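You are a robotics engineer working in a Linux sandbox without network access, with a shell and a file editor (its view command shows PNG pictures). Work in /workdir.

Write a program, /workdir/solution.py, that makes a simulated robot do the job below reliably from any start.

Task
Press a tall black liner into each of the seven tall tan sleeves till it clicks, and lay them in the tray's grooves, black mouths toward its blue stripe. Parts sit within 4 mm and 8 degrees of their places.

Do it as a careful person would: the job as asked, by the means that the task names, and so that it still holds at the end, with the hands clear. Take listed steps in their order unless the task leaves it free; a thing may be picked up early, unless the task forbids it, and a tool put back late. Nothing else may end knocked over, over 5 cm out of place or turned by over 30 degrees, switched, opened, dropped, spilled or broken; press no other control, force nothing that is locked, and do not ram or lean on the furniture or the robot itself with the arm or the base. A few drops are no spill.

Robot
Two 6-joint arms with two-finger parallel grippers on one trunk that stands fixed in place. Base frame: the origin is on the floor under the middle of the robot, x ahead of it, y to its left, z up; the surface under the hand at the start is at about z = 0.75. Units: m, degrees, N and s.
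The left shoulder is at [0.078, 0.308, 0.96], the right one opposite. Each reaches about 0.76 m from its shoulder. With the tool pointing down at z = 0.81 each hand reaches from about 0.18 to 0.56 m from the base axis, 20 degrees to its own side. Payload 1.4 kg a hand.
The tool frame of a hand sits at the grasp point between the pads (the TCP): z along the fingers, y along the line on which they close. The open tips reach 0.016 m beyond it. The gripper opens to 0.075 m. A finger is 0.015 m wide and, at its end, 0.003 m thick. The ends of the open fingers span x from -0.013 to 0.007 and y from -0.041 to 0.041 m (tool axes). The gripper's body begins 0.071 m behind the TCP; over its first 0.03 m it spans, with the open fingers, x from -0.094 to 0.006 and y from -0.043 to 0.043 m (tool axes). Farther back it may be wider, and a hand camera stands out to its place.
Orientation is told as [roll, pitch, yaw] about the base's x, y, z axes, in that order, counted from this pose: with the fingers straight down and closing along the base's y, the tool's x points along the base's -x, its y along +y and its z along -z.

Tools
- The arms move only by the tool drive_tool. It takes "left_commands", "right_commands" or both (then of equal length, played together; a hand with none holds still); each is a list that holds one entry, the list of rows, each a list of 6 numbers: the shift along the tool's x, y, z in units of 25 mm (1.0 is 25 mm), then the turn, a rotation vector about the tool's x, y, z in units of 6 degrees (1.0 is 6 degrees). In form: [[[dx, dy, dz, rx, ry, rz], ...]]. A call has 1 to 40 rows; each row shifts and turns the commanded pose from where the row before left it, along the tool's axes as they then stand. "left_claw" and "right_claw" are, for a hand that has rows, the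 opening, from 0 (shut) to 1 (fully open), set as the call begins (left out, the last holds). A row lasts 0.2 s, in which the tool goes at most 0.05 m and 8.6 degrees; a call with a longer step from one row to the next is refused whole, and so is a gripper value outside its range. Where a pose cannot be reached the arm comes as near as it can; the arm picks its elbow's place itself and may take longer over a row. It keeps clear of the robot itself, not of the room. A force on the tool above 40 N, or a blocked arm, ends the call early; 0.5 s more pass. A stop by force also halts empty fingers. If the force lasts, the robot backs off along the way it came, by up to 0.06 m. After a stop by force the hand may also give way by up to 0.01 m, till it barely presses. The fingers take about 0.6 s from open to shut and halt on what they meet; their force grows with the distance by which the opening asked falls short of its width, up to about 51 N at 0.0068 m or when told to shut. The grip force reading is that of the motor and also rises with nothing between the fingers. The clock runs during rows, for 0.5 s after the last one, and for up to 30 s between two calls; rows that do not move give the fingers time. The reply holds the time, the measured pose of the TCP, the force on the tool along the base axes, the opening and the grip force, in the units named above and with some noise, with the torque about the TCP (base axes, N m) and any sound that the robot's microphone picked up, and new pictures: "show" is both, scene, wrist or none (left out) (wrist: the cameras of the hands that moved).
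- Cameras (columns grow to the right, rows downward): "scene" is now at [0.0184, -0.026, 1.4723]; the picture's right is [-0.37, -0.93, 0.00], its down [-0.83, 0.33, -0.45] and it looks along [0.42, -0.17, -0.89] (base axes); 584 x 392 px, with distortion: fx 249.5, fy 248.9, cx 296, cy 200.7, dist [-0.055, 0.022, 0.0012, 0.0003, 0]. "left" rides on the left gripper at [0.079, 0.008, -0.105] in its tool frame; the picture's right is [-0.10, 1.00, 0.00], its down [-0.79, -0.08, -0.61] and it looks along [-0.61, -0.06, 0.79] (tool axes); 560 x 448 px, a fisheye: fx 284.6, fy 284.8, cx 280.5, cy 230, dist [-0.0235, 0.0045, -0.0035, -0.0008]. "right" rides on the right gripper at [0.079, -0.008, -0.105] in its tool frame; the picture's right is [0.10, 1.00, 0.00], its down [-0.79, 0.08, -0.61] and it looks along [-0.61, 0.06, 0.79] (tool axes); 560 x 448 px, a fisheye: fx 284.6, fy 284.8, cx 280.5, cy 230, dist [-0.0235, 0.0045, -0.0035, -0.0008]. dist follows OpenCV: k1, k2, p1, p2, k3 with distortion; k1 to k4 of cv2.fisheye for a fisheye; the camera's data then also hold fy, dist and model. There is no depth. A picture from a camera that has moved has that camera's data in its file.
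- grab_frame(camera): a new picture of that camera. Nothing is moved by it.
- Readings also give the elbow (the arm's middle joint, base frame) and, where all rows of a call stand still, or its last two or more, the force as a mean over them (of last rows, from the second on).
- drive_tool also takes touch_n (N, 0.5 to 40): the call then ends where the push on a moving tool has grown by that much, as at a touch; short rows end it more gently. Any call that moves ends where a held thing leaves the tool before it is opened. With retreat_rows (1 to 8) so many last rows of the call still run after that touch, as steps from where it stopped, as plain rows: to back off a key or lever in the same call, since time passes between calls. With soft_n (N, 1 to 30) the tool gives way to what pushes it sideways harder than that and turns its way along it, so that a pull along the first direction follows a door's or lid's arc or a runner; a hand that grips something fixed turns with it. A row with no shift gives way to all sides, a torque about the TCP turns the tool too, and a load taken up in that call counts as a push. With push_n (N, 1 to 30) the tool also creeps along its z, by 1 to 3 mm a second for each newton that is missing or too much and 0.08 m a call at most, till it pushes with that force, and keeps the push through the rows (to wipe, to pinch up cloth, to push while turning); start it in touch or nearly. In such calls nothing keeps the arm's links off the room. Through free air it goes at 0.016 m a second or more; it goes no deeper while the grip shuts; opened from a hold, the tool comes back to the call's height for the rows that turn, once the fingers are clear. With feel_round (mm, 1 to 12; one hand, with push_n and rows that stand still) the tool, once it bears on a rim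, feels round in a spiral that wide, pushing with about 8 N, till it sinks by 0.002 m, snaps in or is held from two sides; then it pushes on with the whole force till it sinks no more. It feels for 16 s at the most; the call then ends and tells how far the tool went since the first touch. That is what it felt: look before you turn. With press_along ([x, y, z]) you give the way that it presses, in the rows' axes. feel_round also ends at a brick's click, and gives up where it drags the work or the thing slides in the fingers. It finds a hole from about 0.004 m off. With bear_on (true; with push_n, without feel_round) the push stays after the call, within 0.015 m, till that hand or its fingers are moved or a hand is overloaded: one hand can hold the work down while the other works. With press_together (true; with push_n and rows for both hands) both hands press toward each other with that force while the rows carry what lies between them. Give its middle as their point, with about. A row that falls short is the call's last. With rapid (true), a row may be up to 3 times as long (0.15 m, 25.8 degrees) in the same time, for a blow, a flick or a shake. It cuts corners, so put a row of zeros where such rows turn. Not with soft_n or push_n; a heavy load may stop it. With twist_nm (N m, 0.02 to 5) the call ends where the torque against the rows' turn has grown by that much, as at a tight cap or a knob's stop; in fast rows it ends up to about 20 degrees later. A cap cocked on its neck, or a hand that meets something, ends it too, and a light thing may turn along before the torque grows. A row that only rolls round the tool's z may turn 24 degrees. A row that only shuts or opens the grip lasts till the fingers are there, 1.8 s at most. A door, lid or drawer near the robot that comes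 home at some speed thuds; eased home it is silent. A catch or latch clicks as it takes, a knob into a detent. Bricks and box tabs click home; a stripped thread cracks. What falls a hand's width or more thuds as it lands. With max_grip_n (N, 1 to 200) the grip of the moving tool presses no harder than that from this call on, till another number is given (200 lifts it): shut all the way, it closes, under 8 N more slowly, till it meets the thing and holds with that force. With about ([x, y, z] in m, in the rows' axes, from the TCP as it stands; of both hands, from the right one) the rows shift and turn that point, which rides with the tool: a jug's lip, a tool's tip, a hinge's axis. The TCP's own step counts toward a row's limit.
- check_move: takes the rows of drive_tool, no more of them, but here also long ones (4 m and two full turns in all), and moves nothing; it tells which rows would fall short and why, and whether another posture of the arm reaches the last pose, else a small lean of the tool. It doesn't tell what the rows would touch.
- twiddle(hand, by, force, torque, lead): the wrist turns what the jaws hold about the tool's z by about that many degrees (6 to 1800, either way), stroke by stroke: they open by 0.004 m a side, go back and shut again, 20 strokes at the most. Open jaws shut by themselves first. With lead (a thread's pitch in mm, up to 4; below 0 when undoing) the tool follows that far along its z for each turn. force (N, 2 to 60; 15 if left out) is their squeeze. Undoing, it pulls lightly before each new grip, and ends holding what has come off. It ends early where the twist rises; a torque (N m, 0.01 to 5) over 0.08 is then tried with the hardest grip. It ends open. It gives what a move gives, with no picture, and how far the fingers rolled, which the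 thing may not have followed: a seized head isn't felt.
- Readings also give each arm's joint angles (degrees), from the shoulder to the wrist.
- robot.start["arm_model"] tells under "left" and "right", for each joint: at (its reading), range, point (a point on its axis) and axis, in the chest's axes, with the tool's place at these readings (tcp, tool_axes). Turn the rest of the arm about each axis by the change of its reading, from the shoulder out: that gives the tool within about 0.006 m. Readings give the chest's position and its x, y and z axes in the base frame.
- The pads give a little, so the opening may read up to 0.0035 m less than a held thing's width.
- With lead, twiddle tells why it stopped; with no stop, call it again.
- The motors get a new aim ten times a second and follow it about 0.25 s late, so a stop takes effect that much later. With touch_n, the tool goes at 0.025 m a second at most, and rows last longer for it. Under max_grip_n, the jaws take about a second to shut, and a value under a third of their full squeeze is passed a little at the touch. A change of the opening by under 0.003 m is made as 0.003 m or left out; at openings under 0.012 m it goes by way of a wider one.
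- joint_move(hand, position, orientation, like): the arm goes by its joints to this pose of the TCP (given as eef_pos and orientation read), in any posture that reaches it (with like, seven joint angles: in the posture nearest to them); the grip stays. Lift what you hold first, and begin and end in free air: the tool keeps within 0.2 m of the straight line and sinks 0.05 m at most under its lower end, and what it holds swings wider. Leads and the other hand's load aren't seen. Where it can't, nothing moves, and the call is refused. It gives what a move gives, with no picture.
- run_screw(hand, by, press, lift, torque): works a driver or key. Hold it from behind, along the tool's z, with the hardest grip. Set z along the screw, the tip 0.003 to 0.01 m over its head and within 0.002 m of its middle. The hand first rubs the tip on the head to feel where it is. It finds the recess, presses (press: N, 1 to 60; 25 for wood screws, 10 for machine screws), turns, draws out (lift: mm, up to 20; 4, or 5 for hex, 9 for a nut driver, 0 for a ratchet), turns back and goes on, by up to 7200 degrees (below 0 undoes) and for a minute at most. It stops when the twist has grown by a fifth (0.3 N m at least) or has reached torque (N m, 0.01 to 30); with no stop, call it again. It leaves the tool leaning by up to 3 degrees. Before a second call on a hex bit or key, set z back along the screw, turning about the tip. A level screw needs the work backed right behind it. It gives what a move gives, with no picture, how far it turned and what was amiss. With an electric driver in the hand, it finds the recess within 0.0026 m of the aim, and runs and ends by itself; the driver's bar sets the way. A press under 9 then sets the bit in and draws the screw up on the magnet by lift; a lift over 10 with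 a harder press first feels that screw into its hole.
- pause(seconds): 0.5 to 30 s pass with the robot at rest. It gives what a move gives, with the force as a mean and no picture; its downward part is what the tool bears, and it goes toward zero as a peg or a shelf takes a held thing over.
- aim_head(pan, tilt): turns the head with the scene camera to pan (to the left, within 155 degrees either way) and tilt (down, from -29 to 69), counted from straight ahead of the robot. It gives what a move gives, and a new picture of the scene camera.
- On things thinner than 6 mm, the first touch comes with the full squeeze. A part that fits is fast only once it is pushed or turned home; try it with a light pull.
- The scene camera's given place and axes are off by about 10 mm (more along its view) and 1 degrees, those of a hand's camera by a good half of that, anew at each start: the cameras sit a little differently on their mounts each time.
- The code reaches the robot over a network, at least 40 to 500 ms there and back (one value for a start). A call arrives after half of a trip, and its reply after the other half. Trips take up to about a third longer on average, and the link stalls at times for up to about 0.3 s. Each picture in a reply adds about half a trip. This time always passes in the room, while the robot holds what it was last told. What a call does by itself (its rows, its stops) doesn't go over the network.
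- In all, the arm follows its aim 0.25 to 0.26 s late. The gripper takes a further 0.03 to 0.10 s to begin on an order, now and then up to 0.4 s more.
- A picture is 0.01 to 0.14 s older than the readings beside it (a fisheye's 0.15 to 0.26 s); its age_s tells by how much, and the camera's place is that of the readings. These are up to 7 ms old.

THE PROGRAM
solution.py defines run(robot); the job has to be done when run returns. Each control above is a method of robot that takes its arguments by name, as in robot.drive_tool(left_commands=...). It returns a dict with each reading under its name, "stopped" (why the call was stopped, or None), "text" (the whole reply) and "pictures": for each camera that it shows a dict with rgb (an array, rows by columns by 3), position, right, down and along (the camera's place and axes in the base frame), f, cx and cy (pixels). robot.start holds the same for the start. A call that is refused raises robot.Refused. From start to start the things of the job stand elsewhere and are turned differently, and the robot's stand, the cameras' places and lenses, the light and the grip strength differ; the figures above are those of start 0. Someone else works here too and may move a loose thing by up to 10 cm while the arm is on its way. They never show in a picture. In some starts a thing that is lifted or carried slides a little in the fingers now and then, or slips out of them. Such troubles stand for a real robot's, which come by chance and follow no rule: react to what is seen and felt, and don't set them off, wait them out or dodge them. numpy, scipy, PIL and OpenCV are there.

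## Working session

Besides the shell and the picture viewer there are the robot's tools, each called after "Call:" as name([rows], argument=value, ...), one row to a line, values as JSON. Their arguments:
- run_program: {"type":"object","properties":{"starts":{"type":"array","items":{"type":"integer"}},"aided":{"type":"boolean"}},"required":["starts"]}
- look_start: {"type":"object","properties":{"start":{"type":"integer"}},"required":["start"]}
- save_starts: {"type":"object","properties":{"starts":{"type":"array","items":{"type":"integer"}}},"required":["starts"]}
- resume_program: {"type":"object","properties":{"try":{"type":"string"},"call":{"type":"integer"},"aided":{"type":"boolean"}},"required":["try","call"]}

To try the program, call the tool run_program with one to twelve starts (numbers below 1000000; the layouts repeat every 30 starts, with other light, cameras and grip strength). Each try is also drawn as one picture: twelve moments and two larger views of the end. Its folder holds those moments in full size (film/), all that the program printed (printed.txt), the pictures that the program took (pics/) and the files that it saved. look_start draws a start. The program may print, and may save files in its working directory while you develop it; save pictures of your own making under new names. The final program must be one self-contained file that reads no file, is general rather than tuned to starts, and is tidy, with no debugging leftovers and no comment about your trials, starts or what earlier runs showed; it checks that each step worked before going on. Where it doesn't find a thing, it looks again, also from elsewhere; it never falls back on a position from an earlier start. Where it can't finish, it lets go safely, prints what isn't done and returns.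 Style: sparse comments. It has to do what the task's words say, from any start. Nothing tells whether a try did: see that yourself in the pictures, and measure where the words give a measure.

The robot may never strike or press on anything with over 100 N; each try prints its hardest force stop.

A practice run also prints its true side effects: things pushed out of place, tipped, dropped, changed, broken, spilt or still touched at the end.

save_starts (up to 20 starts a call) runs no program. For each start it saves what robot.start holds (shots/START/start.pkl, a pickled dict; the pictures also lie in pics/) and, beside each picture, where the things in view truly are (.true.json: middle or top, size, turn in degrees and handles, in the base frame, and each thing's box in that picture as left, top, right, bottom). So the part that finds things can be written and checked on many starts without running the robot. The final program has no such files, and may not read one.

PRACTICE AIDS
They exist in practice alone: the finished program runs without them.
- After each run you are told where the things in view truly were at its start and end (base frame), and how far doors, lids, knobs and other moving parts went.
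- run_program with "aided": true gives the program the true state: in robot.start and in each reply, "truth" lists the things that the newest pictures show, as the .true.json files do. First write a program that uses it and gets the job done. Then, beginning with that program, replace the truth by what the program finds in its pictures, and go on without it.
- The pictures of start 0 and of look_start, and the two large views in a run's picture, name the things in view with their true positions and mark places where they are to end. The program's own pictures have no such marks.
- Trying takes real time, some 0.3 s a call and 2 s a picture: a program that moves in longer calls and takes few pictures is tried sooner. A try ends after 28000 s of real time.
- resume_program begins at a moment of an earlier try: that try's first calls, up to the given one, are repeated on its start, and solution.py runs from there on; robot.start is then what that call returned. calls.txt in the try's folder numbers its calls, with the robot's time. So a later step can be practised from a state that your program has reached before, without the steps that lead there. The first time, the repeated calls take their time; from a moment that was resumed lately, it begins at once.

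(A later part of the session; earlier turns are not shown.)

```bash
cd /workdir; cat src/m4_arm.py; cat src/m5_look.py
```

```text
# ---------------------------------------------------------------- moving an arm

JAW = 0.075
HOVER = 0.045
BACKLASH = np.array([0.17, 0.32, 0.17, 0.17, 0.35, 0.1]) * DEG


def finger_points():
    """Points on one finger's surface, y counted from its inner face."""
    rows = []
    for z in (16, 12, 8, 4, 0, -5, -10, -17, -24, -31, -40, -50, -62):
        back = np.interp(-z, [-16, 0, 30, 38, 45, 50], [-4, -19, -46, -62, -80, -96])
        thick = np.interp(-z, [-16, 0, 10, 20, 30, 55], [3, 5.7, 7.5, 11, 16, 25])
        rows += [(x, thick, z) for x in np.linspace(back, 7, int(np.ceil((7 - back) / 13)) + 1)]
        rows += [(back, 0, z), (7, 0, z)]
    return np.array(rows) / 1000


FINGER = finger_points()
HOUSING = np.vstack([np.c_[grid([-88, -58, -28, 2], [-37, -12, 12, 37], [-72, -84]), np.full(32, 9)],
                     [[-83, y, -97, 15] for y in (-15, 15)], [[-44, 0, z, 34] for z in (-110, -138, -166)],
                     [[x, 0, -115, 12] for x in (5, 25, 45, 65)]]) / 1000


def rest_rows(count):
    return [[0.0] * 6] * count


class Arm(ArmModel):
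    """held is the part between the fingers, in the tool's frame, and width the opening with which it was taken."""

    def __init__(self, robot, side, room, sounds):
        super().__init__(robot.start, side)
        self.robot, self.room, self.sounds, self.reply = robot, room, sounds, robot.start
        self.other, self.held, self.width = None, None, 0
        self.slack, self.lag = np.zeros((2, 6))
        self.shunned = []

    def joints(self):
        q, rest = self.readings(self.reply)
        return backward(forward(q) @ rest)[0]

    def opening(self):
        return self.reply[self.side + '_opening']

    def tool(self):
        q, rest = self.readings(self.reply)
        return self.true_pose(q + self.slack) @ rest

    def links(self, q):
        """Spheres round the arm above the hand."""
        elbow, pitch, wrist, _ = chain(q + self.bent(q, self.errors))
        ends = np.stack([0 * elbow, elbow, pitch, wrist[..., :3, 3]], -2)
        centres = np.array([np.interp(np.r_[0.4:2:0.17, 2, 2.5], range(4), w) for w in np.eye(4)]).T @ ends
        return carried(self.shoulder @ twist(self.errors[:6]), centres), np.full(centres.shape[-2], 0.045)

    def hand(self, opening):
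        """Spheres round the hand, in the tool's frame; the fingertips get the least margin."""
        fingers = np.vstack([on_finger(FINGER, opening, side) for side in (-1, 1)])
        camera = self.nominal_mount[:3, 3] - 0.008 * self.nominal_mount[:3, 2]
        return np.vstack([camera, fingers, HOUSING[:, :3]]), np.r_[0.021, 0.0016 - 0.04 * fingers[:, 2], HOUSING[:, 3]]

    def bulk(self):
        """A few large spheres round the whole arm as it stands."""
        centres, radii = self.links(self.joints())
        hand = np.array([[0, 0, -5, 45], [-15, 0, -55, 62], [-65, 0, -70, 60], [-44, 0, -125, 42], [-44, 0, -170, 42],
                         [30, 0, -115, 22], [60, 0, -115, 22], [86, 0, -114, 26]]) / 1000
        return np.vstack([centres, carried(self.tool(), hand[:, :3])]), np.r_[radii, hand[:, 3]]

    def pieces(self):
        """Convex sets of points that cover the arm as it stands."""
        ball = unit(grid(*[[-1, 0.01, 1]] * 3))
        housing = grid([-0.097, 0.011], [-0.046, 0.046], [-0.063, -0.095])
        centres, radii = self.bulk()
        far = norm(centres - self.tool()[:3, 3]) > 0.11
        return ([carried(self.tool(), piece) for piece in [*finger_pieces(self.opening()), housing]]
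                + [centre + radius * ball for centre, radius in zip(centres[far], radii[far])])

    def gaps(self, q, opening, skip=(), load=None, other=True):
        """For each posture, how far each sphere of the arm is from touching something."""
        points, radii = self.hand(opening)
        if load:
            points = np.vstack([points, load.at(np.linspace(-1, 1, 5) * (load.shape.half - 0.008))])
            radii = np.r_[radii, np.full(5, 0.012)]
        hand, (links, thick) = carried(self.true_pose(q), points), self.links(q)
        spheres = np.concatenate([hand, links], -2)
        gaps = self.room.distance(spheres, skip)
        as_read = carried(self.shoulder @ forward(q), np.vstack([self.nominal_mount[:3, 3], points[1:]]))
        pedestal = outside(np.hypot(hand[..., 0] - 0.06, np.abs(hand[..., 1]) - 0.3) - 0.06, hand[..., 2] - 1.01)
        stand = outside(as_read[..., 0] - STAND_FRONT, as_read[..., 2] - STAND_TOP) - 0.002 - 0.35 * radii
        gaps[..., :len(points)] = np.minimum(gaps[..., :len(points)], np.minimum(stand, pedestal))
        if other:
            centres, sizes = self.other.bulk()
            coarse = spheres[..., ::3, :]
            gaps[..., ::3] = np.minimum(gaps[..., ::3], np.min(norm(coarse[..., None, :] - centres) - sizes, -1) - 0.01)
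        return gaps - np.r_[radii, thick]

    def strain(self, T):
        """Joint angles for tool poses, and a cost that grows toward the limits of the arm."""
        q, spare = self.joints_for(T)
        room = np.minimum(q - LOWEST, HIGHEST - q) - np.array([2, 2, 2, 2.5, 8, 3]) * DEG
        cost = 0.5 * np.exp(-np.maximum(room, 0) / (6 * DEG)).sum(-1) + np.exp(-np.maximum(spare, 0) / 0.012)
        cost += sum(5 * np.exp(-(norm(q - bad) / 0.25) ** 2) for bad in self.shunned)
        return q, np.where((room.min(-1) > 0) & (spare > 0.005), cost, np.inf)

    def appraise(self, T, opening, skip=(), rise=HOVER):
        """What it costs to take up these tool poses from above; infinite where that can't be done."""
        q, cost = self.strain(T)
        cost = (cost + self.strain(shifted(T, rise * UP))[1]) / 2
        corners = carried(T, np.array([[-0.096, 0, -0.05], [0.086, 0, -0.114], [-0.044, 0, -0.166]]))
        ok = np.isfinite(cost) & (corners[..., 2].min(-1) > TABLE + 0.005)
        gaps = self.gaps(q[ok], opening, skip, other=False)
        crowding = np.exp(-np.maximum(gaps, 0) / 0.003).sum(-1)
        crowding = 0.3 * (np.log1p(crowding) + crowding.clip(0, 50) ** 0.5)
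        cost[ok] += np.where(gaps.min(-1, initial=1) > 0, crowding, np.inf)
        return np.where(ok, cost, np.inf)

    def call(self, rows, claw=None, **options):
        if claw is not None:
            options[self.side + '_claw'] = float(np.clip(claw / JAW, 0, 1))
        self.reply = self.other.reply = self.robot.drive_tool(**{self.side + '_commands': [rows]}, **options)
        self.sounds.extend(str(self.reply.get('heard', '')).replace(',', ' ').split())
        for arm in (self, self.other):
            if arm.held and arm.opening() < arm.width - 0.006:
                name, arm.held = arm.held.shape.name, None
                raise Trouble(f'the {name} slipped out of the {arm.side} hand')
        if self.reply['stopped']:
            raise Stopped(f'the {self.side} arm was stopped: {self.reply["stopped"]}')

    def run(self, poses, rest=0, show='none', **options):
        """Moves the commanded pose by the steps between these poses."""
        steps = inverse(poses[:-1]) @ poses[1:]
        rows = np.c_[steps[:, :3, 3] / 0.025, rotvec(steps[:, :3, :3]) / (6 * DEG)].tolist() + rest_rows(rest)
        for k in range(0, len(rows), 40):
            self.call(rows[k:k + 40], show=show if k + 40 >= len(rows) else 'none', **options)

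    def follow(self, way, pace=1.0, **options):
        """Runs through joint angles, easing in and out and making up for the joints' play."""
        way = np.vstack([self.joints(), way])
        fine = np.linspace(0, len(way) - 1, 16 * len(way))
        dense = np.stack([np.interp(fine, range(len(way)), w) for w in way.T], 1)
        steps = inverse(forward(dense[:-1])) @ forward(dense[1:])
        shifts, turns = norm(steps[:, :3, 3]), norm(rotvec(steps[:, :3, :3]))
        effort = np.r_[0, np.cumsum(np.maximum(shifts / 0.04, turns / (7.5 * DEG)))]
        count = int(np.ceil(1.6 * effort[-1] / pace + 1e-6))
        marks = effort[-1] * (1 - np.cos(np.pi * np.arange(1, count + 1) / count)) / 2
        aims = np.stack([np.interp(np.r_[0, marks], effort, d) for d in dense.T], 1)
        lags = [self.lag]
        for step in np.diff(aims, axis=0):
            lags.append(np.clip(lags[-1] + step, -BACKLASH, BACKLASH))
        self.lag = lags[-1]
        self.run(forward(aims + lags), **options)

    def line(self, T, pace=0.5, **options):
        poses = between(self.tool(), T, np.linspace(0, 1, 6)[1:])
        self.follow(self.joints_for(poses)[0] - self.slack, pace, **options)

    def off(self, T):
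        return T[:3, 3] - self.tool()[:3, 3]

    def settle(self, T, tolerance, axes=2):
        for _ in range(2):
            if norm(self.off(T)[:axes]) > tolerance:
                self.line(T, 0.3)

    def expect(self, T, tolerance):
        """Objects if the tool hasn't got to this pose, and shuns the posture from then on."""
        if norm(self.off(T)) > tolerance:
            self.shunned.append(self.joints_for(T)[0])
            raise Stopped(f'the {self.side} hand did not get where it was sent')

    def route(self, goal, opening, rng):
        """Joint angles that lead to the goal clear of everything."""
        start = self.joints()

        def raised(q, rise):
            return np.clip(self.joints_for(shifted(self.true_pose(q), rise * UP))[0], LOWEST + 0.02, HIGHEST - 0.02)

        def judge(way):
            way = np.array([start, *way, goal])
            length = norm(np.diff(way, axis=0) * [0.45, 0.4, 0.3, 0.2, 0.15, 0.08])
            marks, covered = np.linspace(0, length.sum(), int(length.sum() / 0.012) + 3), np.r_[0, np.cumsum(length)]
            gap = self.gaps(np.stack([np.interp(marks, covered, w) for w in way.T], 1), opening, load=self.held).min(-1)
            wanted = np.minimum(0.02, np.minimum(gap[0] + 0.25 * marks, gap[-1] + 0.25 * marks[::-1]))
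            if gap.min() < min(0.002, gap[0] - 0.001, gap[-1] - 0.001):
                return np.inf, 1
            lack = np.maximum(wanted - gap - 0.002, 0).max()
            return length.sum() + 60 * lack, lack

        ways = [[]] + [[raised(start, a), raised(goal, b)] for a, b in ((0.03, 0.03), (0.06, 0.06), (0.11, 0.11))]
        best = np.inf, None
        for k in range(60):
            if k < len(ways):
                way = ways[k]
            else:
                middle = (start + goal) / 2 + rng.normal([0, -0.3, 0, 0, 0, 0], 0.25)
                way = [raised(start, rng.uniform(0.01, 0.1)), np.clip(middle, LOWEST + 0.1, HIGHEST - 0.1),
                       raised(goal, rng.uniform(0.01, 0.1))]
            cost, lack = judge(way)
            if cost < best[0]:
                best = cost, way
            if lack < 0.001 or (k > 15 and best[1] is not None):
                break
        if best[1] is None:
            raise Trouble(f'no clear way for the {self.side} arm')
        return [*best[1], goal]


# ---------------------------------------------------------------- looking around

BENCH = grid(np.arange(0.15, 0.72, 0.06), np.arange(-0.54, 0.37, 0.06), [TABLE])


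class Team:
    """Both arms, the room and the ways to keep the picture of it true."""

    def __init__(self, robot):
        self.rng, self.setbacks = np.random.default_rng(0), (Trouble, robot.Refused, np.linalg.LinAlgError)
        self.room, self.sounds, self.troubles = Room(), [], 0
        self.arms = self.room.arms = [Arm(robot, side, self.room, self.sounds) for side in ('right', 'left')]
        self.right, self.left = self.arms
        self.right.other, self.left.other = self.left, self.right
        self.calibration = Calibration(self.arms, self.room)

    def move(self, arm, q, claw=None, pace=1.0, look=False):
        arm.slack = np.zeros(6)
        way = arm.route(q, max(arm.opening(), claw or 0), self.rng)
        arm.follow(way, pace, claw=claw, **({'rest': 2, 'show': 'wrist'} if look else {}))
        arm.expect(arm.true_pose(q), 0.022)

    def park(self, arm):
        q = np.array([25 * arm.sign, -12, 8, 78, 0, 0]) * DEG
        if norm(arm.joints() - q) > 0.15:
            self.move(arm, q)

    def travel(self, arm, q, **options):
        self.park(arm.other)
        self.move(arm, q, **options)

    def picture(self, arm):
        if arm.side not in arm.reply['pictures']:
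            arm.call(rest_rows(2), show='wrist')
        loads = [a.held.moved(a.tool()).hull(0.0015) for a in self.arms if a.held]
        view = View(arm, arm.reply, arm.other.pieces(), loads)
        arm.reply = dict(arm.reply, pictures={})
        return view

    def look(self, arm):
        """Takes a picture and corrects the arm's and the fixtures' places by it."""
        view, calibration = self.picture(arm), self.calibration
        for fixture in calibration.known():
            slots = calibration.slots(fixture)
            calibration.covariance[slots, slots] += fixture.loose * np.array([0.0003, 0.0003, 0.001]) ** 2
        frames = {f: f.frame() for f in calibration.known()}
        riders = [part for part in self.room.parts if self.room.within(self.room.tray, part.centre)]
        lost = [f for f in calibration.locate(view) if not calibration.find(f, view)]
        calibration.solve([view], keep=True)
        arm.slack = view.slack
        moved = [f for f, T in frames.items() if np.abs((f.frame() - T)[:3] * [0.1, 0.1, 0, 1]).max() > 0.004]
        view.changed = lost + moved
        for part in riders:
            part.take_pose(part.moved(self.room.tray.frame() @ inverse(frames[self.room.tray])))
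        return view

    def in_sight(self, arm, q, points):
        """How well the camera shows each point from each posture, from 0 to 1."""
        tool = arm.true_pose(q)
        eye = carried(tool, arm.mount()[None, :3, 3])
        x, y, z = np.moveaxis(carried(inverse(tool), points) - arm.mount()[:3, 3], -1, 0)
        far = norm(points - eye)
        rays = eye - points
        inside = (x < 0.1 * z) & (x > -0.55 * z) & (np.abs(y) < 0.68 * far)
        for z in (STAND_BOTTOM, STAND_TOP):
            inside &= points[:, 0] + rays[..., 0] / rays[..., 2] * (z - TABLE) > STAND_FRONT
        return inside * np.clip((rays[..., 2] / far - 0.45) * 4, 0, 1) * np.minimum(0.3 / far, 1)

    def vantage(self, arm, points, weights, curiosity=0):
        """A posture, clear of everything, from which the camera shows the weighted points."""
        low, high = np.array([[-70, -25, -55, -10, -50, -105], [35, 65, 45, 83, 50, 105]]) * DEG
        q = self.rng.uniform(low, high, (12000, 6)) * [arm.sign, 1, 1, 1, 1, 1]
        tool = arm.true_pose(q)
        q = q[(tool[:, 2, 2] < -0.55) & (tool[:, 2, 3] > TABLE + 0.11) & (tool[:, 2, 3] < TABLE + 0.33)]
        gain = self.in_sight(arm, q, points) @ weights / np.sum(weights)
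        gain -= 0.03 * norm((q - arm.joints()) * [1.5, 1, 1, 0.7, 0.7, 0.5])
        if curiosity:
            corners = [carried(f.frame(), grid(*np.outer(f.half, [-1, 1]), [0])) for f in self.calibration.known()]
            held = self.in_sight(arm, q, np.vstack(corners)).clip(0, 0.5).mean(-1) * 2
            q, gain = q[held > 0.5], (gain + 0.3 * held)[held > 0.5]
            doubt = self.calibration.doubt(arm, q)
            gain += curiosity * (np.log(doubt) - 2 * np.log(np.maximum(doubt, 0.012)))
        for some in np.array_split(q[np.argsort(-gain)][:600], 12):
            clear = arm.gaps(some, JAW, load=arm.held, other=False).min(-1, initial=1) > 0.035
            if clear.any():
                return some[clear][0]
        raise Trouble(f'no place for the {arm.side} arm to look from')

    def calibrate(self):
        """Learns the arms' errors from a round of pictures, and gives these."""
        for fixture in self.room.fixtures:
            fixture.where = None
        self.calibration = calibration = Calibration(self.arms, self.room)
        views, seen = [], np.zeros(len(BENCH))
        for arm in self.arms:
            arm.errors = np.zeros(len(ARM_DOUBT))
            error = inverse(arm.nominal_mount) @ calibration.find_fingers(View(arm, arm.robot.start))
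            arm.errors[12:18] = np.r_[error[:3, 3], rotvec(error[:3, :3])]
        for arm in self.arms:
            count = 0
            for _ in range(20):
                lacking = [f for f in self.room.fixtures if f.where is None]
                if count >= 8 and not lacking:
                    break
                weights = 0.35 ** seen
                if lacking:
                    weights = (weights + 0.08) * (np.abs(BENCH[:, 1] + 0.08) < 0.3) * (BENCH[:, 0] < 0.57)
                q = self.vantage(arm, BENCH, weights, 0 if lacking else 0.25)
                self.travel(arm, q, claw=JAW if count < 2 else 0.055, look=True)
                view = self.picture(arm)
                seen += self.in_sight(arm, q, BENCH)
                if count < 3:
                    calibration.find_fingers(view)
                for fixture in calibration.locate(view, views):
                    calibration.find(fixture, view, views)
                for fixture in lacking:
                    if view.marks or not calibration.known() and fixture.loose:
                        calibration.find(fixture, view, views, (1,) if view.marks else (0.88, 1, 1.12))
                if view.marks:
                    views.append(view)
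                    count += 1
            else:
                raise Trouble('the tray, the rack and the nest could not be made out')
        for view in views:
            result = calibration.mark(view, 2, calibration.known())
            calibration.mark(view, 3, [f for f, (_, share) in result.items() if share > 0.7])
        calibration.solve(views, keep=True)
        calibration.pin()
        return views
```

```bash
cd /workdir; cat src/m7_job.py
```

```text
# ---------------------------------------------------------------- handling the parts

SQUEEZE = 25
GRIPPED = np.array([0.0015, 0.0003, 0.001, 0.015, 0.015, 0.015])
SLIDING = np.array([0.006, 0.0003, 0.003, 0.015, 0.15, 0.015])
NESTED = np.array([0.0004, 0.0004, 0.001, 0.01, 0.01, 0.5])
SLIDES = grid([0, -0.007, 0.007, -0.014, 0.014], [0], [0], [0], [0, -0.2, 0.2, -0.4, 0.4], [0])[1:]
ROLLED = grid([-0.008, 0, 0.008], [-0.008, 0, 0.008], [0], [0], [0], [0])
ENTRY = [(-0.004, 0.005, 1), (-0.004, -0.004, 1), (0.005, -0.007, 1), (0.002, -0.011, 0)]
PUSHES = [4, 8, 12, 16, 20, 22, 24, 25, 26, 27, 28, 30, 32, 34, 36]
STIFFNESS = np.array([80, 80, 80, 40, 10, 10])


class Hands(Planner):
    def spare_clicks(self):
        """How many clicks have been heard beyond the cases that are known to be pressed."""
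        return self.sounds.count('snap') - sum(part.shape is CASE and part.pressed for part in self.room.everything())

    def done(self, part):
        return part.pressed and self.room.seated(part)

    def glance(self, arm, just_taken=False):
        """A look that objects if something in view isn't where it was."""
        view = self.look(arm)
        if view.changed:
            raise Trouble('something on the table has been moved')
        if arm.held:
            self.watch(arm, view, just_taken)
        return view

    def watch(self, arm, view, just_taken):
        """Checks the held part's seat in the fingers. One camera tells little of its distance."""
        part, hidden = arm.held.moved(view.tool), self.room.hider()
        sight = unit(part.centre - view.T[:3, 3])
        across = unit(np.cross(view.tool[:3, 1], sight))
        axes = np.stack([across, np.cross(sight, across), sight], 1)
        if just_taken:
            part.refit(view, hidden, GRIPPED, axes=axes)
        before, share = part.at(ENDS), part.agreement([view], hidden)[1]
        if share < 0.7:
            part.refit(view, hidden, SLIDING, SLIDES, axes, max(0.8, share + 0.3))
        flipped = part.shape is not LINER and part.orient([view], hidden)
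        arm.held = part.moved(inverse(view.tool))
        if flipped:
            raise Slid(f'the {part.shape.name} is held the other way round')
        if norm(part.at(ENDS) - before).max() > 0.004 or share < 0.35 and not part.failures and self.troubles < 6:
            arm.held.failures += self.troubles < 6
            raise Slid(f'the {part.shape.name} slid in the fingers')

    def confirm(self, part, view):
        """Measures a part that rests where it is taken to be, and weighs anew what it is."""
        hidden = self.room.hider(part)
        if self.room.in_nest(part):
            covered, size = part.coverage(view)
            found = part.refit(view, hidden, NESTED, least=0.45) or covered > 0.6 * size
        else:
            found = part.refit(view, hidden, RESTING, ROLLED)
        if found:
            self.room.recast(part, [view])
            part.orient([view], hidden)
        return found

    def check_others(self, view, skip=None):
        for part in self.room.parts:
            ray = view.T[:3, 3] - part.centre
            if part is not skip and norm(ray) < min(0.3, ray[2] / 0.45) and part.coverage(view)[0] < 0:
                if part.agreement([view], self.room.hider(part))[0] > 0.75:
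                    raise Trouble(f'a {part.shape.name} has been moved')

    def hover(self, arm, T, claw=None, part=None):
        self.travel(arm, arm.joints_for(T)[0], claw=claw, pace=0.7 if arm.held else 1, look=True)
        view = self.glance(arm)
        self.check_others(view, part)
        return view

    def descend(self, arm, T, below):
        for height in (0.012, 0.004):
            arm.line(shifted(T, height * UP), 0.3)
        arm.settle(shifted(T, 0.003 * UP), 0.0012)
        arm.line(shifted(T, -below * UP), 0.2)
        arm.expect(T, 0.011)

    def pick(self, arm, part, grip, T, width, spread):
        def gap(T, spread):
            return arm.gaps(arm.joints_for(T)[0], min(width + spread, JAW), (part,), other=False).min()

        def widest(T):
            return width + next((s for s in (0.028, 0.02) if gap(T, s) > 0.006), spread)

        above, shape, axis = shifted(T, HOVER * UP), part.shape, part.axis
        part.failures += 1
        if not self.confirm(part, self.hover(arm, above, min(widest(above), JAW), part)) and part.failures < 3:
            raise Trouble(f'the {part.shape.name} is not where it was')
        T = nearest_stance(part, grip, T)
        if self.done(part) or part.shape is not shape or part.axis @ axis < 0 or gap(T, spread) < -0.002:
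            return
        over = shifted(T, 0.03 * UP)
        arm.line(over, claw=widest(shifted(T, 0.004 * UP)))
        arm.settle(over, 0.004)
        arm.expect(over, 0.012)
        self.descend(arm, T, 0.0035 * (spread < SPREADS[0]))
        arm.call(rest_rows(2), claw=0, max_grip_n=SQUEEZE)
        if not -0.004 < arm.opening() - width < 0.005:
            arm.call(rest_rows(2), claw=min(arm.opening() + 0.012, JAW))
            raise Trouble(f'the {part.shape.name} was missed')
        arm.held, arm.width = part.moved(inverse(arm.tool())), arm.opening()
        arm.held.centre[1], arm.held.axis = 0, unit(arm.held.axis * ([1, 0, 1] if width < 0.04 else [0, 1, 0]))
        arm.held.in_hand, arm.held.failures = True, 0
        self.room.parts.remove(part)
        arm.line(shifted(T, HOVER * UP), rest=2, show='wrist')
        self.glance(arm, just_taken=True)

    def release(self, arm, part):
        """Lets go, draws back upward and gives the picture from there."""
        arm.held = None
        arm.call(rest_rows(2), claw=arm.width + 0.011)
        self.room.parts.append(part)
        T = arm.tool()
        arm.line(shifted(T, 0.025 * UP), 0.35)
        arm.line(shifted(T, HOVER * UP), claw=arm.width + 0.025, rest=2, show='wrist')
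        return self.glance(arm)

    def lay(self, arm, place, T):
        def stance():
            return nearest_stance(place.part(), grip_of(arm.held), T)

        above = self.hover(arm, shifted(T, 0.035 * UP))
        arm.line(shifted(stance(), 0.014 * UP), 0.4, rest=2, show='wrist')
        close = self.glance(arm)
        if place.fixture and place.fixture not in [*above.marks, *close.marks] and self.troubles < 6:
            raise Trouble('the tray is not where it was')
        self.descend(arm, stance(), 0.002)
        goal = place.part()
        part = goal.shape.resting(goal.centre, goal.axis, self.room.floor(goal.centre))
        part.sureness, part.pressed = arm.held.sureness, arm.held.pressed
        if not self.confirm(part, self.release(arm, part)):
            raise Trouble(f'the {part.shape.name} did not stay where it was put')

    def put_down(self, arm):
        """Lowers the held part onto free mat in whatever pose it has, with the fingers downward, and lets go."""
        free = [part for parts, _ in self.layovers(arm.held.shape, []) for part in parts[::9]]
        spots = np.reshape([part.centre for part in free], (-1, 3))
        hand = about(UP, TURNS) @ DOWNWARD
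        height = max(0.018, arm.held.hull()[:, 2].max() + 0.001)
        T = pose(hand, spots[:, None] * [1, 1, 0] + (TABLE + height) * UP).reshape(-1, 4, 4)
        cost = arm.appraise(T, arm.width + 0.011)
        if np.isfinite(cost).any():
            self.travel(arm, arm.joints_for(shifted(T[cost.argmin()], HOVER * UP))[0], pace=0.7)
            with contextlib.suppress(Stopped):
                self.descend(arm, T[cost.argmin()], 0)
        arm.held = None
        arm.call(rest_rows(2), claw=arm.width + 0.011)

    def enter(self, arm, place, T):
        """Brings the held part's end into a hole: tilted, against the far wall, and then upright."""
        shape = arm.held.shape
        sign = (-1, 1)[np.argmin(self.entries(arm, T[None], place.part(), place.depth, arm.width + 0.009))]
        lean = unit(np.cross(sign * T[:3, 1], UP))

        def stance(ahead, height, tilted):
            axis = np.cos(TILT * tilted) * UP + np.sin(TILT * tilted) * lean
            tip = place.part().at(place.depth - shape.half) + ahead * lean + height * UP
            return nearest_stance(Part(shape, tip + shape.half * axis, axis), grip_of(arm.held), T)

        def tip():
            return arm.held.moved(arm.tool()).at(-shape.half) - place.part().at(place.depth - shape.half)

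        self.hover(arm, stance(-0.004, 0.028, 1))
        for _ in range(3):
            arm.line(stance(-0.004, 0.011, 1), 0.3, rest=2, show='wrist')
            self.glance(arm)
            poses = [stance(*step) for step in ENTRY] + [stance(0, -place.depth - 0.002, 0)]
            arm.line(poses[0], 0.3)
            arm.settle(poses[0], 0.0012, axes=3)
            arm.expect(poses[0], 0.006)
            for A, B in zip(poses, poses[1:]):
                arm.line(arm.tool() @ inverse(A) @ B, 0.15)
            if tip()[2] < 0.0045 - place.depth and norm(tip()[:2]) < 0.008:
                return True
            arm.line(shifted(arm.tool(), (0.014 - tip()[2]) * UP), 0.3)
        return False

    def bear_down(self, arm, point):
        """Winds the soft joints up so that this point of the tool pushes straight down, ever harder till the click."""
        q, force, felt, clicks = arm.joints(), 0, 0, self.sounds.count('snap')
        tips = carried(forward(q + 1e-6 * np.vstack([np.zeros(6), np.eye(6)])), point[None])[:, 0]
        give = -(tips[1:] - tips[0])[:, 2] / 1e-6 / STIFFNESS
        for harder in PUSHES:
            arm.run(forward(q + np.outer(np.linspace(force, harder, 4), give)))
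            force, before, felt = harder, felt, arm.reply[arm.side + '_ft_force'][2]
            if felt < before - 14:
                raise Stopped(f'the {arm.side} arm gave up its push')
            if self.sounds.count('snap') > clicks:
                break
        arm.run(forward(q + np.outer(np.linspace(force, 0, 4 + force // 4), give)))

    def press(self, case):
        """Presses the liner home with both fingertips on its collar."""
        leans = np.array([0, -10, 10, -20, 20]) * DEG
        touch = np.array([[0.0015 + 0.0055 * np.sign(a), 0, 0.016] for a in leans])
        hands = inverse(pose(about(EY, leans), touch))
        options = pose(p=case.at(CASE.half + 0.001)) @ pose(about(UP, TURNS) @ DOWNWARD)[:, None] @ hands
        costs = np.array([arm.appraise(options, 0.014, (case,)) + np.abs(leans) for arm in self.arms])
        costs += case.failures * self.rng.uniform(0, 1, costs.shape)
        case.failures += 1
        if np.isinf(costs.min()):
            raise Trouble('the nest cannot be reached from above')
        a, turn, k = np.unravel_index(np.argmin(costs), costs.shape)
        arm, T, before = self.arms[a], options[turn, k], case.centre
        if not self.confirm(case, self.hover(arm, shifted(T, 0.02 * UP), 0.034, case)) and case.failures < 3:
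            raise Trouble('the case is not in the nest')
        if case.shape is not CASE:
            return
        arm.call(rest_rows(2), claw=0.014)
        self.descend(arm, shifted(T, (case.centre - before) * [1, 1, 0]), 0.002)
        try:
            self.bear_down(arm, touch[k])
        except Stopped as stop:
            print(stop)
        arm.line(shifted(arm.tool(), 0.025 * UP), 0.4)
        case.pressed = self.spare_clicks() > 0
        if not case.pressed:
            raise Trouble('the liner did not click')


# ---------------------------------------------------------------- the job

class Job(Hands):
    def holder(self):
        return next((arm for arm in self.arms if arm.held), None)

    def nested(self):
        return next(filter(self.room.in_nest, self.room.parts), None)

    def places(self, part):
        room, nested, shape = self.room, self.nested(), part.shape
        if shape is CASE and part.pressed:
            height = GROOVE_FLOOR + CASE.bed + 0.0055 - room.tray.top
            places = [Place(Part(CASE, [x, GROOVE_MIDDLE, height], -EY), room.tray) for x in GROOVES]
            return [p for p in places if all(other.distance(p.part().at(np.linspace(-0.02, 0.02, 5))).min() > 0.013
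                                             for other in room.parts if other is not part)]
        if shape is not LINER and not nested:
            return [Place(Part(shape, (NEST_FLOOR + shape.half - room.nest.top) * UP, UP), room.nest, 0.01)]
        if shape is LINER and nested and nested.shape is SLEEVE and nested.axis[2] > 0:
            x, y, _ = np.clip(carried(inverse(room.nest.frame()), nested.centre[None])[0] / 2, -0.0008, 0.0008)
            height = NEST_FLOOR + 2 * SLEEVE.half - 0.016 + LINER.half - room.nest.top
            return [Place(Part(LINER, [x, y, height], UP), room.nest, 0.016)]
        return []

    def survey(self):
        """Looks the whole bench over with both hands, and again from elsewhere while parts are missing."""
        room, seen, holder = self.room, np.zeros(len(BENCH)), self.holder()
        arms, views = [arm for arm in self.arms if arm is not holder], []
        interest = 1 + 12 * (norm(BENCH[:, :2] - room.nest.where[:2]) < 0.045)
        for _ in range(3):
            for arm in arms:
                for _ in range(6 // len(arms)):
                    q = self.vantage(arm, BENCH, interest * 0.35 ** seen + 0.01)
                    self.travel(arm, q, claw=JAW, look=True)
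                    views.append(self.look(arm))
                    seen += self.in_sight(arm, q, BENCH)
            if room.take_stock(views):
                break

    def deliver(self, arm):
        shape = arm.held.shape
        places, grips = self.places(arm.held), Grips([grip_of(arm.held)], [0], arm.width)
        cost, place, T = self.ways(arm, grips, places * (arm.held.failures == 0), self.detours(shape, places))[0]
        if np.isinf(cost):
            cost, place, T = self.ways(arm, grips, [], self.layovers(shape, [UP, -UP]))[0]
        if np.isinf(cost):
            self.put_down(arm)
            raise Trouble(f'the {shape.name} could not be set down flat')
        if not place.depth:
            return self.lay(arm, place, T)
        if not self.enter(arm, place, T):
            arm.held.failures = 1
            raise Trouble(f'the {shape.name} did not go in')
        if shape is LINER:
            self.room.parts.remove(self.nested())
        part = (SLEEVE if shape is SLEEVE else CASE).resting(self.room.nest.where, UP, NEST_FLOOR)
        part.sureness = 0.3
        if not self.confirm(part, self.release(arm, part)) or shape is LINER and part.shape is SLEEVE:
            raise Trouble(f'the {shape.name} does not sit in the nest as it should')

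    def due(self):
        """The parts of which one is to be fetched next. What lies about on the nest or the tray goes first."""
        room, nested = self.room, self.nested()
        loose = [part for part in room.parts if not self.done(part)]
        for part in loose:
            if part is not nested and (room.within(room.nest, part.centre) or room.within(room.tray, part.centre)):
                return [part]
        for part in loose:
            if part.shape is CASE and (part.pressed or not nested):
                return [part]
        if nested and (nested.shape is CASE or nested.axis[2] < 0):
            return [nested]
        return [part for part in loose if part.shape is (LINER if nested else SLEEVE)]

    def step(self):
        """Does what is due next; gives False when nothing is left to do."""
        nested = self.nested()
        self.allot_clicks()
        if self.holder():
            self.deliver(self.holder())
        elif nested and nested.shape is CASE and nested.axis[2] > 0 and not nested.pressed:
            self.press(nested)
        elif self.due():
            parts = self.due()
            self.pick(*self.choose(parts, self.places(parts[0])))
        else:
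            return False
        return True

    def allot_clicks(self):
        """Cases that were lost from sight and found again count as pressed, as far as clicks have been heard."""
        for part in sorted(self.room.everything(), key=self.room.seated, reverse=True):
            if part.shape is CASE and not self.room.in_nest(part) and self.spare_clicks() > 0:
                part.pressed = True

    def finished(self):
        self.allot_clicks()
        return sum(map(self.done, self.room.parts))

    def back_off(self):
        for arm in self.arms:
            if arm.tool()[2, 3] < TABLE + 0.11:
                arm.line(shifted(arm.tool(), 0.04 * UP), 0.4)

    def work(self):
        """Goes on until all is done, or until too many steps or troubles have brought no further case into the tray."""
        most, steps, unsure = 0, 0, True
        while self.troubles < 16 and steps < 80:
            steps += 1
            try:
                if not self.calibration.ready:
                    self.back_off()
                    unsure = not self.room.take_stock(self.calibrate())
                if unsure:
                    self.back_off()
                    self.survey()
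                    if self.finished() == WANTED:
                        return
                unsure = not self.step()
                self.troubles += 3 * unsure
                if self.finished() > most:
                    most, steps, self.troubles = self.finished(), 0, 0
            except Slid as slid:
                print(slid)
                self.troubles, unsure = self.troubles + 0.5, False
            except self.setbacks as trouble:
                print(f'{trouble}; looking again')
                self.troubles, unsure = self.troubles + (1 if self.calibration.ready else 4), True

    def wind_up(self):
        for arm in self.arms:
            try:
                if arm.held:
                    self.put_down(arm)
                self.back_off()
                self.park(arm)
            except self.setbacks as trouble:
                print(trouble)
        if self.finished() == WANTED:
            print(f'All {WANTED} cases lie in their grooves.')
        else:
            print(f'Not done: only {self.finished()} of {WANTED} sleeves have a liner and lie in a groove.')


def run(robot):
    job = Job(robot)
    job.work()
    job.wind_up()
```

View /workdir/runs/034_start4029/film.png

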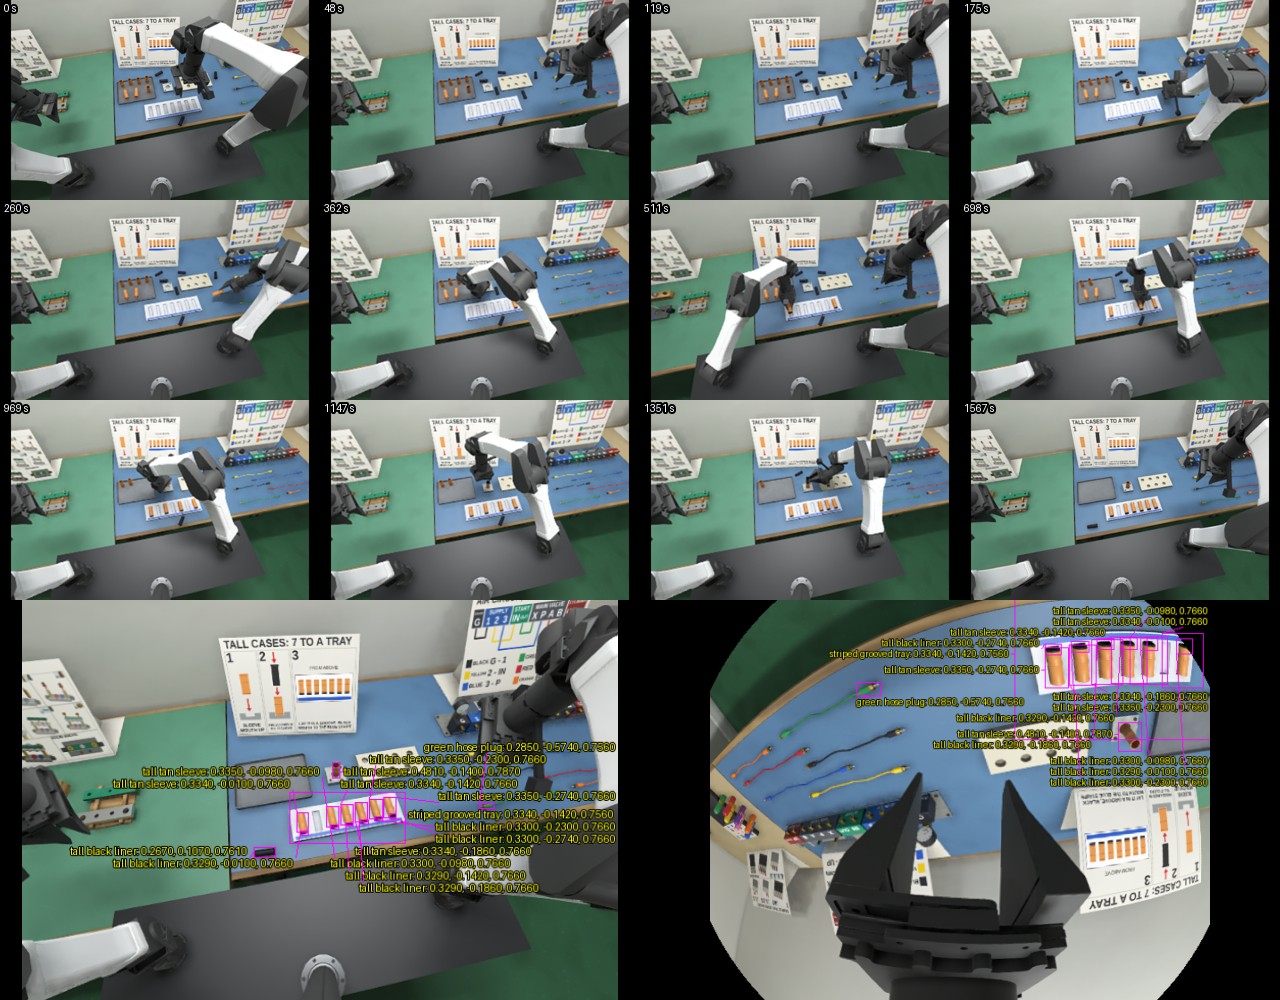

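```bash
cd /workdir; sed -n 600,656p runs/034_start4029/calls.txt | cut -c1-260; ls runs/034_start4029/pics | tail -20
```

```text
600 1454.0 s drive_tool
601 1455.2 s drive_tool
602 1456.3 s drive_tool
603 1458.1 s drive_tool
604 1459.5 s drive_tool
605 1461.0 s drive_tool
606 1467.5 s drive_tool
607 1468.8 s drive_tool
608 1470.2 s drive_tool
609 1471.4 s drive_tool
610 1472.5 s drive_tool
611 1473.4 s drive_tool
612 1476.0 s drive_tool
613 1478.1 s drive_tool
614 1484.1 s drive_tool
615 1486.0 s drive_tool
616 1487.2 s drive_tool
617 1488.5 s drive_tool
618 1489.9 s drive_tool
619 1495.3 s drive_tool
620 1496.2 s drive_tool
621 1497.6 s drive_tool
622 1499.0 s drive_tool
623 1500.6 s drive_tool
624 1505.5 s drive_tool
625 1512.7 s drive_tool
626 1514.2 s drive_tool
627 1515.4 s drive_tool
628 1516.8 s drive_tool
629 1517.8 s drive_tool
630 1518.8 s drive_tool
631 1520.7 s drive_tool
632 1522.7 s drive_tool
633 1525.7 s drive_tool
634 1527.5 s drive_tool
635 1529.1 s drive_tool
636 1530.4 s drive_tool
637 1532.0 s drive_tool
638 1533.8 s drive_tool
639 1535.5 s drive_tool
640 1537.0 s drive_tool
641 1538.3 s drive_tool
642 1539.8 s drive_tool
643 1541.3 s drive_tool
644 1542.8 s drive_tool
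645 1544.3 s drive_tool
646 1545.6 s drive_tool
647 1547.3 s drive_tool
648 1548.8 s drive_tool
649 1550.3 s drive_tool
650 1554.0 s drive_tool
651 1556.0 s drive_tool
652 1557.1 s drive_tool
653 1558.1 s drive_tool
654 1559.4 s drive_tool
655 1561.2 s drive_tool
656 1567.0 s drive_tool
653_right.json
653_right.png
654_right.json
654_right.png
660_right.json
660_right.png
661_right.json
661_right.png
668_right.json
668_right.png
669_right.json
669_right.png
670_right.json
670_right.png
679_right.json
679_right.png
681_left.json
681_left.png
688_left.json
688_left.png
```

```bash
cd /workdir; cp solution.py /tmp/solution_034.py; cp -r src src_v4; cat mk.sh; cat dev/x10* 2>/dev/null | head -60; ls dev src; cat dev/notes.py; cat dev/harness.py
```

```text
#!/bin/sh
cd /workdir; cat src/m*.py dev/harness.py dev/notes.py dev/common.py dev/$1.py > solution.py
echo "RESUME, UNSURE = ('$2', ${3:-0}, ${4:-0}), ${5:-0}" >> solution.py
python -m py_compile solution.py


def spy(team, L):
    """prints what the truth says of each part that has moved"""
    step, look, last = team.step, team.look, []
    def report():
        new = []
        for t in L.truth or []:
            if ('tall' in t['name'] or 'tray' in t['name'] or 'rack' in t['name']):
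                if not any(u['name'] == t['name'] and norm(np.subtract(u['centre'], t['centre'])) < 0.0025 for u in last):
                    if last: print('      truth', t['name'][-6:], t['centre'], 'tilt', t['tilt'], 'yaw', t['yaw'])
                    new.append(t)
        last.extend(new)
    def spied():
        report()
        checkpoint(team, L); print(f'--- step at call {L.n} clock {team.right.reply["clock"]} cpu {time.process_time():.0f}')
        return step()
    def looked(arm):
        d = copy.deepcopy(dict(dump(team), mat=None, clutter=None))
        view = look(arm); L.looks[L.n] = arm.side, d
        return view
    team.step, team.look = spied, looked
    survey = team.survey
    def surveyed():
        survey()
        print('surveyed', team.sounds.count('snap'), [(p.shape.name[0], *np.round(p.centre[:2] * 1e3).astype(int).tolist()) for p in team.room.parts])
    team.survey = surveyed


def run(robot):
    if robot.start['clock'] > 0:
        L, team = resumed(robot, *RESUME)
    else:
        L = Logged(robot); team = Job(L)
    spy(team, L)
    try:
        team.work()
        team.wind_up()
        print('finished', team.finished(), 'calls', L.n, 'clock', team.right.reply['clock'], 'cpu', time.process_time())
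    except Exception:
        report_error()
    L.save()
dev:
_e.py
_t.py
a1.py
a10.py
a11.py
a12.py
a13.py
a2.py
a3.py
a4.py
a5.py
a6.py
a7.py
a8.py
a9.py
b1.py
b2.py
b3.py
b4.py
b5.py
b6.py
b7.py
base.py
c1.py
cal30.pkl
cam.py
common.py
crop.py
e1.py
e2.py
e3.py
e4.py
e5.py
g1.py
g2.py
h1.py
h2.py
h3.py
h4.py
h5.py
harness.py
k1.py
k2.py
k3.py
k4.py
k5.py
k6.py
kin.py
l1.py
l2.py
lib.py
lim.pkl
m1.py
n1.py
notes.py
p1.py
pic.py
q1.py
q10.py
q11.py
q2.py
q3.py
q4.py
q5.py
q6.py
q7.py
q8.py
q9.py
r1.py
r2.py
r3.py
r4.py
rec.py
s1.py
s2.py
s3.py
sheet.py
stiff.py
sub.py
sumup.sh
t1.py
t10.py
t11.py
t12.py
t13.py
t14.py
t15.py
t2.py
t3.py
t4.py
t5.py
t6.py
t7.py
t8.py
t9.py
x1.py
x10.py
x11.py
x12.py
x2.py
x3.py
x4.py
x5.py
x6.py
x7.py
x8.py
x9.py

src:
m0_geom.py
m1_view.py
m2_parts.py
m3_room.py
m4_arm.py
m5_look.py
m6_hand.py
m7_job.py


def _wrap(cls, name):
    def deco(f):
        old = getattr(cls, name)
        setattr(cls, name, lambda *a, **k: f(old, *a, **k))
    return deco

@_wrap(Team, 'look')
def _(old, self, arm):
    view = old(self, arm)
    note('look', arm.side, {self.room.fixtures.index(f): int(m[0].sum()) for f, m in view.marks.items()}, view.slack / DEG, 'changed' * len(view.changed))
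    return view

@_wrap(Hands, 'confirm')
def _(old, self, part, view):
    before, sure = part.centre, part.sureness
    found = old(self, part, view); hidden = self.room.hider(part)
    if found: note('confirmed', part.shape.name, part.agreement([view], hidden), (part.centre - before) * 1e3, float(sure), float(part.sureness))
    else: note('not confirmed', part.agreement([view], hidden), part.coverage(view))
    return found

@_wrap(Hands, 'watch')
def _(old, self, arm, view, just):
    share = arm.held.moved(view.tool).agreement([view], self.room.hider())[1]
    try: old(self, arm, view, just)
    finally: note('held', share, arm.held.moved(view.tool).agreement([view], self.room.hider()), arm.held.centre * 1e3, arm.held.axis, float(arm.held.sureness))

@_wrap(Arm, 'expect')
def _(old, self, T, tol):
    what = {0.011: 'down', 0.012: 'over', 0.006: 'entry0', 0.022: 'arrived'}[tol]
    if what != 'arrived' or norm(self.off(T)) > 0.01: note(what, self.off(T) * 1e3)
    old(self, T, tol)

@_wrap(Arm, 'call')
def _(old, self, rows, claw=None, **k):
    old(self, rows, claw, **k)
    if 'max_grip_n' in k: note('closed', self.opening() * 1e3)

@_wrap(Planner, 'choose')
def _(old, self, parts, places):
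    plan = old(self, parts, places)
    note('fetch', plan[0].side, plan[1].shape.name, plan[1].centre * 1e3, plan[1].axis, 'grip', plan[2][:3, 2], plan[2][:3, 3] * 1e3, plan[4], plan[0].joints_for(plan[3])[0] / DEG)
    return plan

def _delivering(old, self, arm, place, T):
    note('deliver', 'tray' if place.fixture is self.room.tray else 'nest' if place.depth else 'mat', place.part().centre * 1e3, place.part().axis, arm.joints_for(T)[0] / DEG)
    r = old(self, arm, place, T)
    if place.depth: note('entered', r, (arm.held.moved(arm.tool()).at(-arm.held.shape.half) - place.part().at(place.depth - arm.held.shape.half)) * 1e3)
    return r
_wrap(Hands, 'lay')(_delivering); _wrap(Hands, 'enter')(_delivering)

@_wrap(Hands, 'bear_down')
def _(old, self, arm, point):
    n, c = _L[0].n, self.sounds.count('snap')
    old(self, arm, point)
    note('pressed', PUSHES[_L[0].n - n - 2], max(r[arm.side + '_ft_force'][2] for _, _, r in _L[0].log[n - _L[0].n:]), 'snap' * (self.sounds.count('snap') - c))


# ---- dev only
import pickle, time, traceback, os, copy
np.set_printoptions(suppress=True, precision=2, linewidth=200)


_L = []
class Logged:
    def __init__(self, robot, first=0):
        _L[:] = [self]
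        self.r, self.start, self.Refused, self.n = robot, robot.start, robot.Refused, first
        self.log = [('start', {}, self.strip(robot.start))]
        self.truth, self.looks, self.first = robot.start.get('truth'), {}, first

    def strip(self, rep):
        return dict(rep, pictures={c: {k: v for k, v in p.items() if k != 'rgb'} for c, p in (rep.get('pictures') or {}).items()})

    def __getattr__(self, name):
        def call(**k):
            self.n += 1
            rep = getattr(self.r, name)(**k)
            self.log.append((name, k, self.strip(rep)))
            if rep.get('pictures') and 'truth' in rep: self.truth = rep['truth']
            return rep
        return call

    def save(self):
        pickle.dump(self.log, open('log.pkl', 'wb')); pickle.dump(self.looks, open('looks.pkl', 'wb'))


def dump(team):
    P = lambda p: p and (p.shape.name, {k: v for k, v in vars(p).items() if k != 'shape'})
    C, room = team.calibration, team.room
    return dict(arms=[(a.errors, a.nominal_mount, a.slack, P(a.held), a.shoulder) for a in team.arms], C=(C.mean, C.covariance, C.latest),
                where=[f.where for f in [*room.fixtures, room.dish]], parts=[P(p) for p in room.parts], mat=room.mat, clutter=room.clutter,
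                rng=team.rng.bit_generator.state, more=([(a.width, a.lag) for a in team.arms], team.troubles, list(team.sounds)))


def restore(team, d):
    def P(x):
        if not x: return None
        p = Part(globals()[x[0].upper()], x[1]['centre'], x[1]['axis']); vars(p).update(x[1]); return p
    for a, (e, m, s, h, sh) in zip(team.arms, d['arms']): a.errors, a.nominal_mount, a.slack, a.held, a.shoulder = e, m, s, P(h), sh
    C, room = team.calibration, team.room
    C.mean, C.covariance, C.latest = d['C']; C.ready = True
    for f, w in zip([*room.fixtures, room.dish], d['where']): f.where = w
    room.parts, room.mat, room.clutter = [P(p) for p in d['parts']], d['mat'], d['clutter']
    team.rng.bit_generator.state = d['rng']
    if 'more' in d:
        for a, (w, l) in zip(team.arms, d['more'][0]): a.width, a.lag = w, l
        team.sounds.extend(d['more'][2])


def checkpoint(team, L):
    pickle.dump(dump(team), open(f'state{L.n}.pkl', 'wb'))


_out = open('out.txt', 'w', buffering=1)
_print = print
def print(*a): _print(*a, file=_out)
def report_error(): _out.write(traceback.format_exc()); _print(traceback.format_exc()[-400:])
def note(*a):
    print(f'[{_L[0].n if _L else 0}]', *[np.round(x, 2).tolist() if isinstance(x, (float, np.ndarray, tuple)) else x for x in a])
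def fmt(x): return np.round(x, 2)
```

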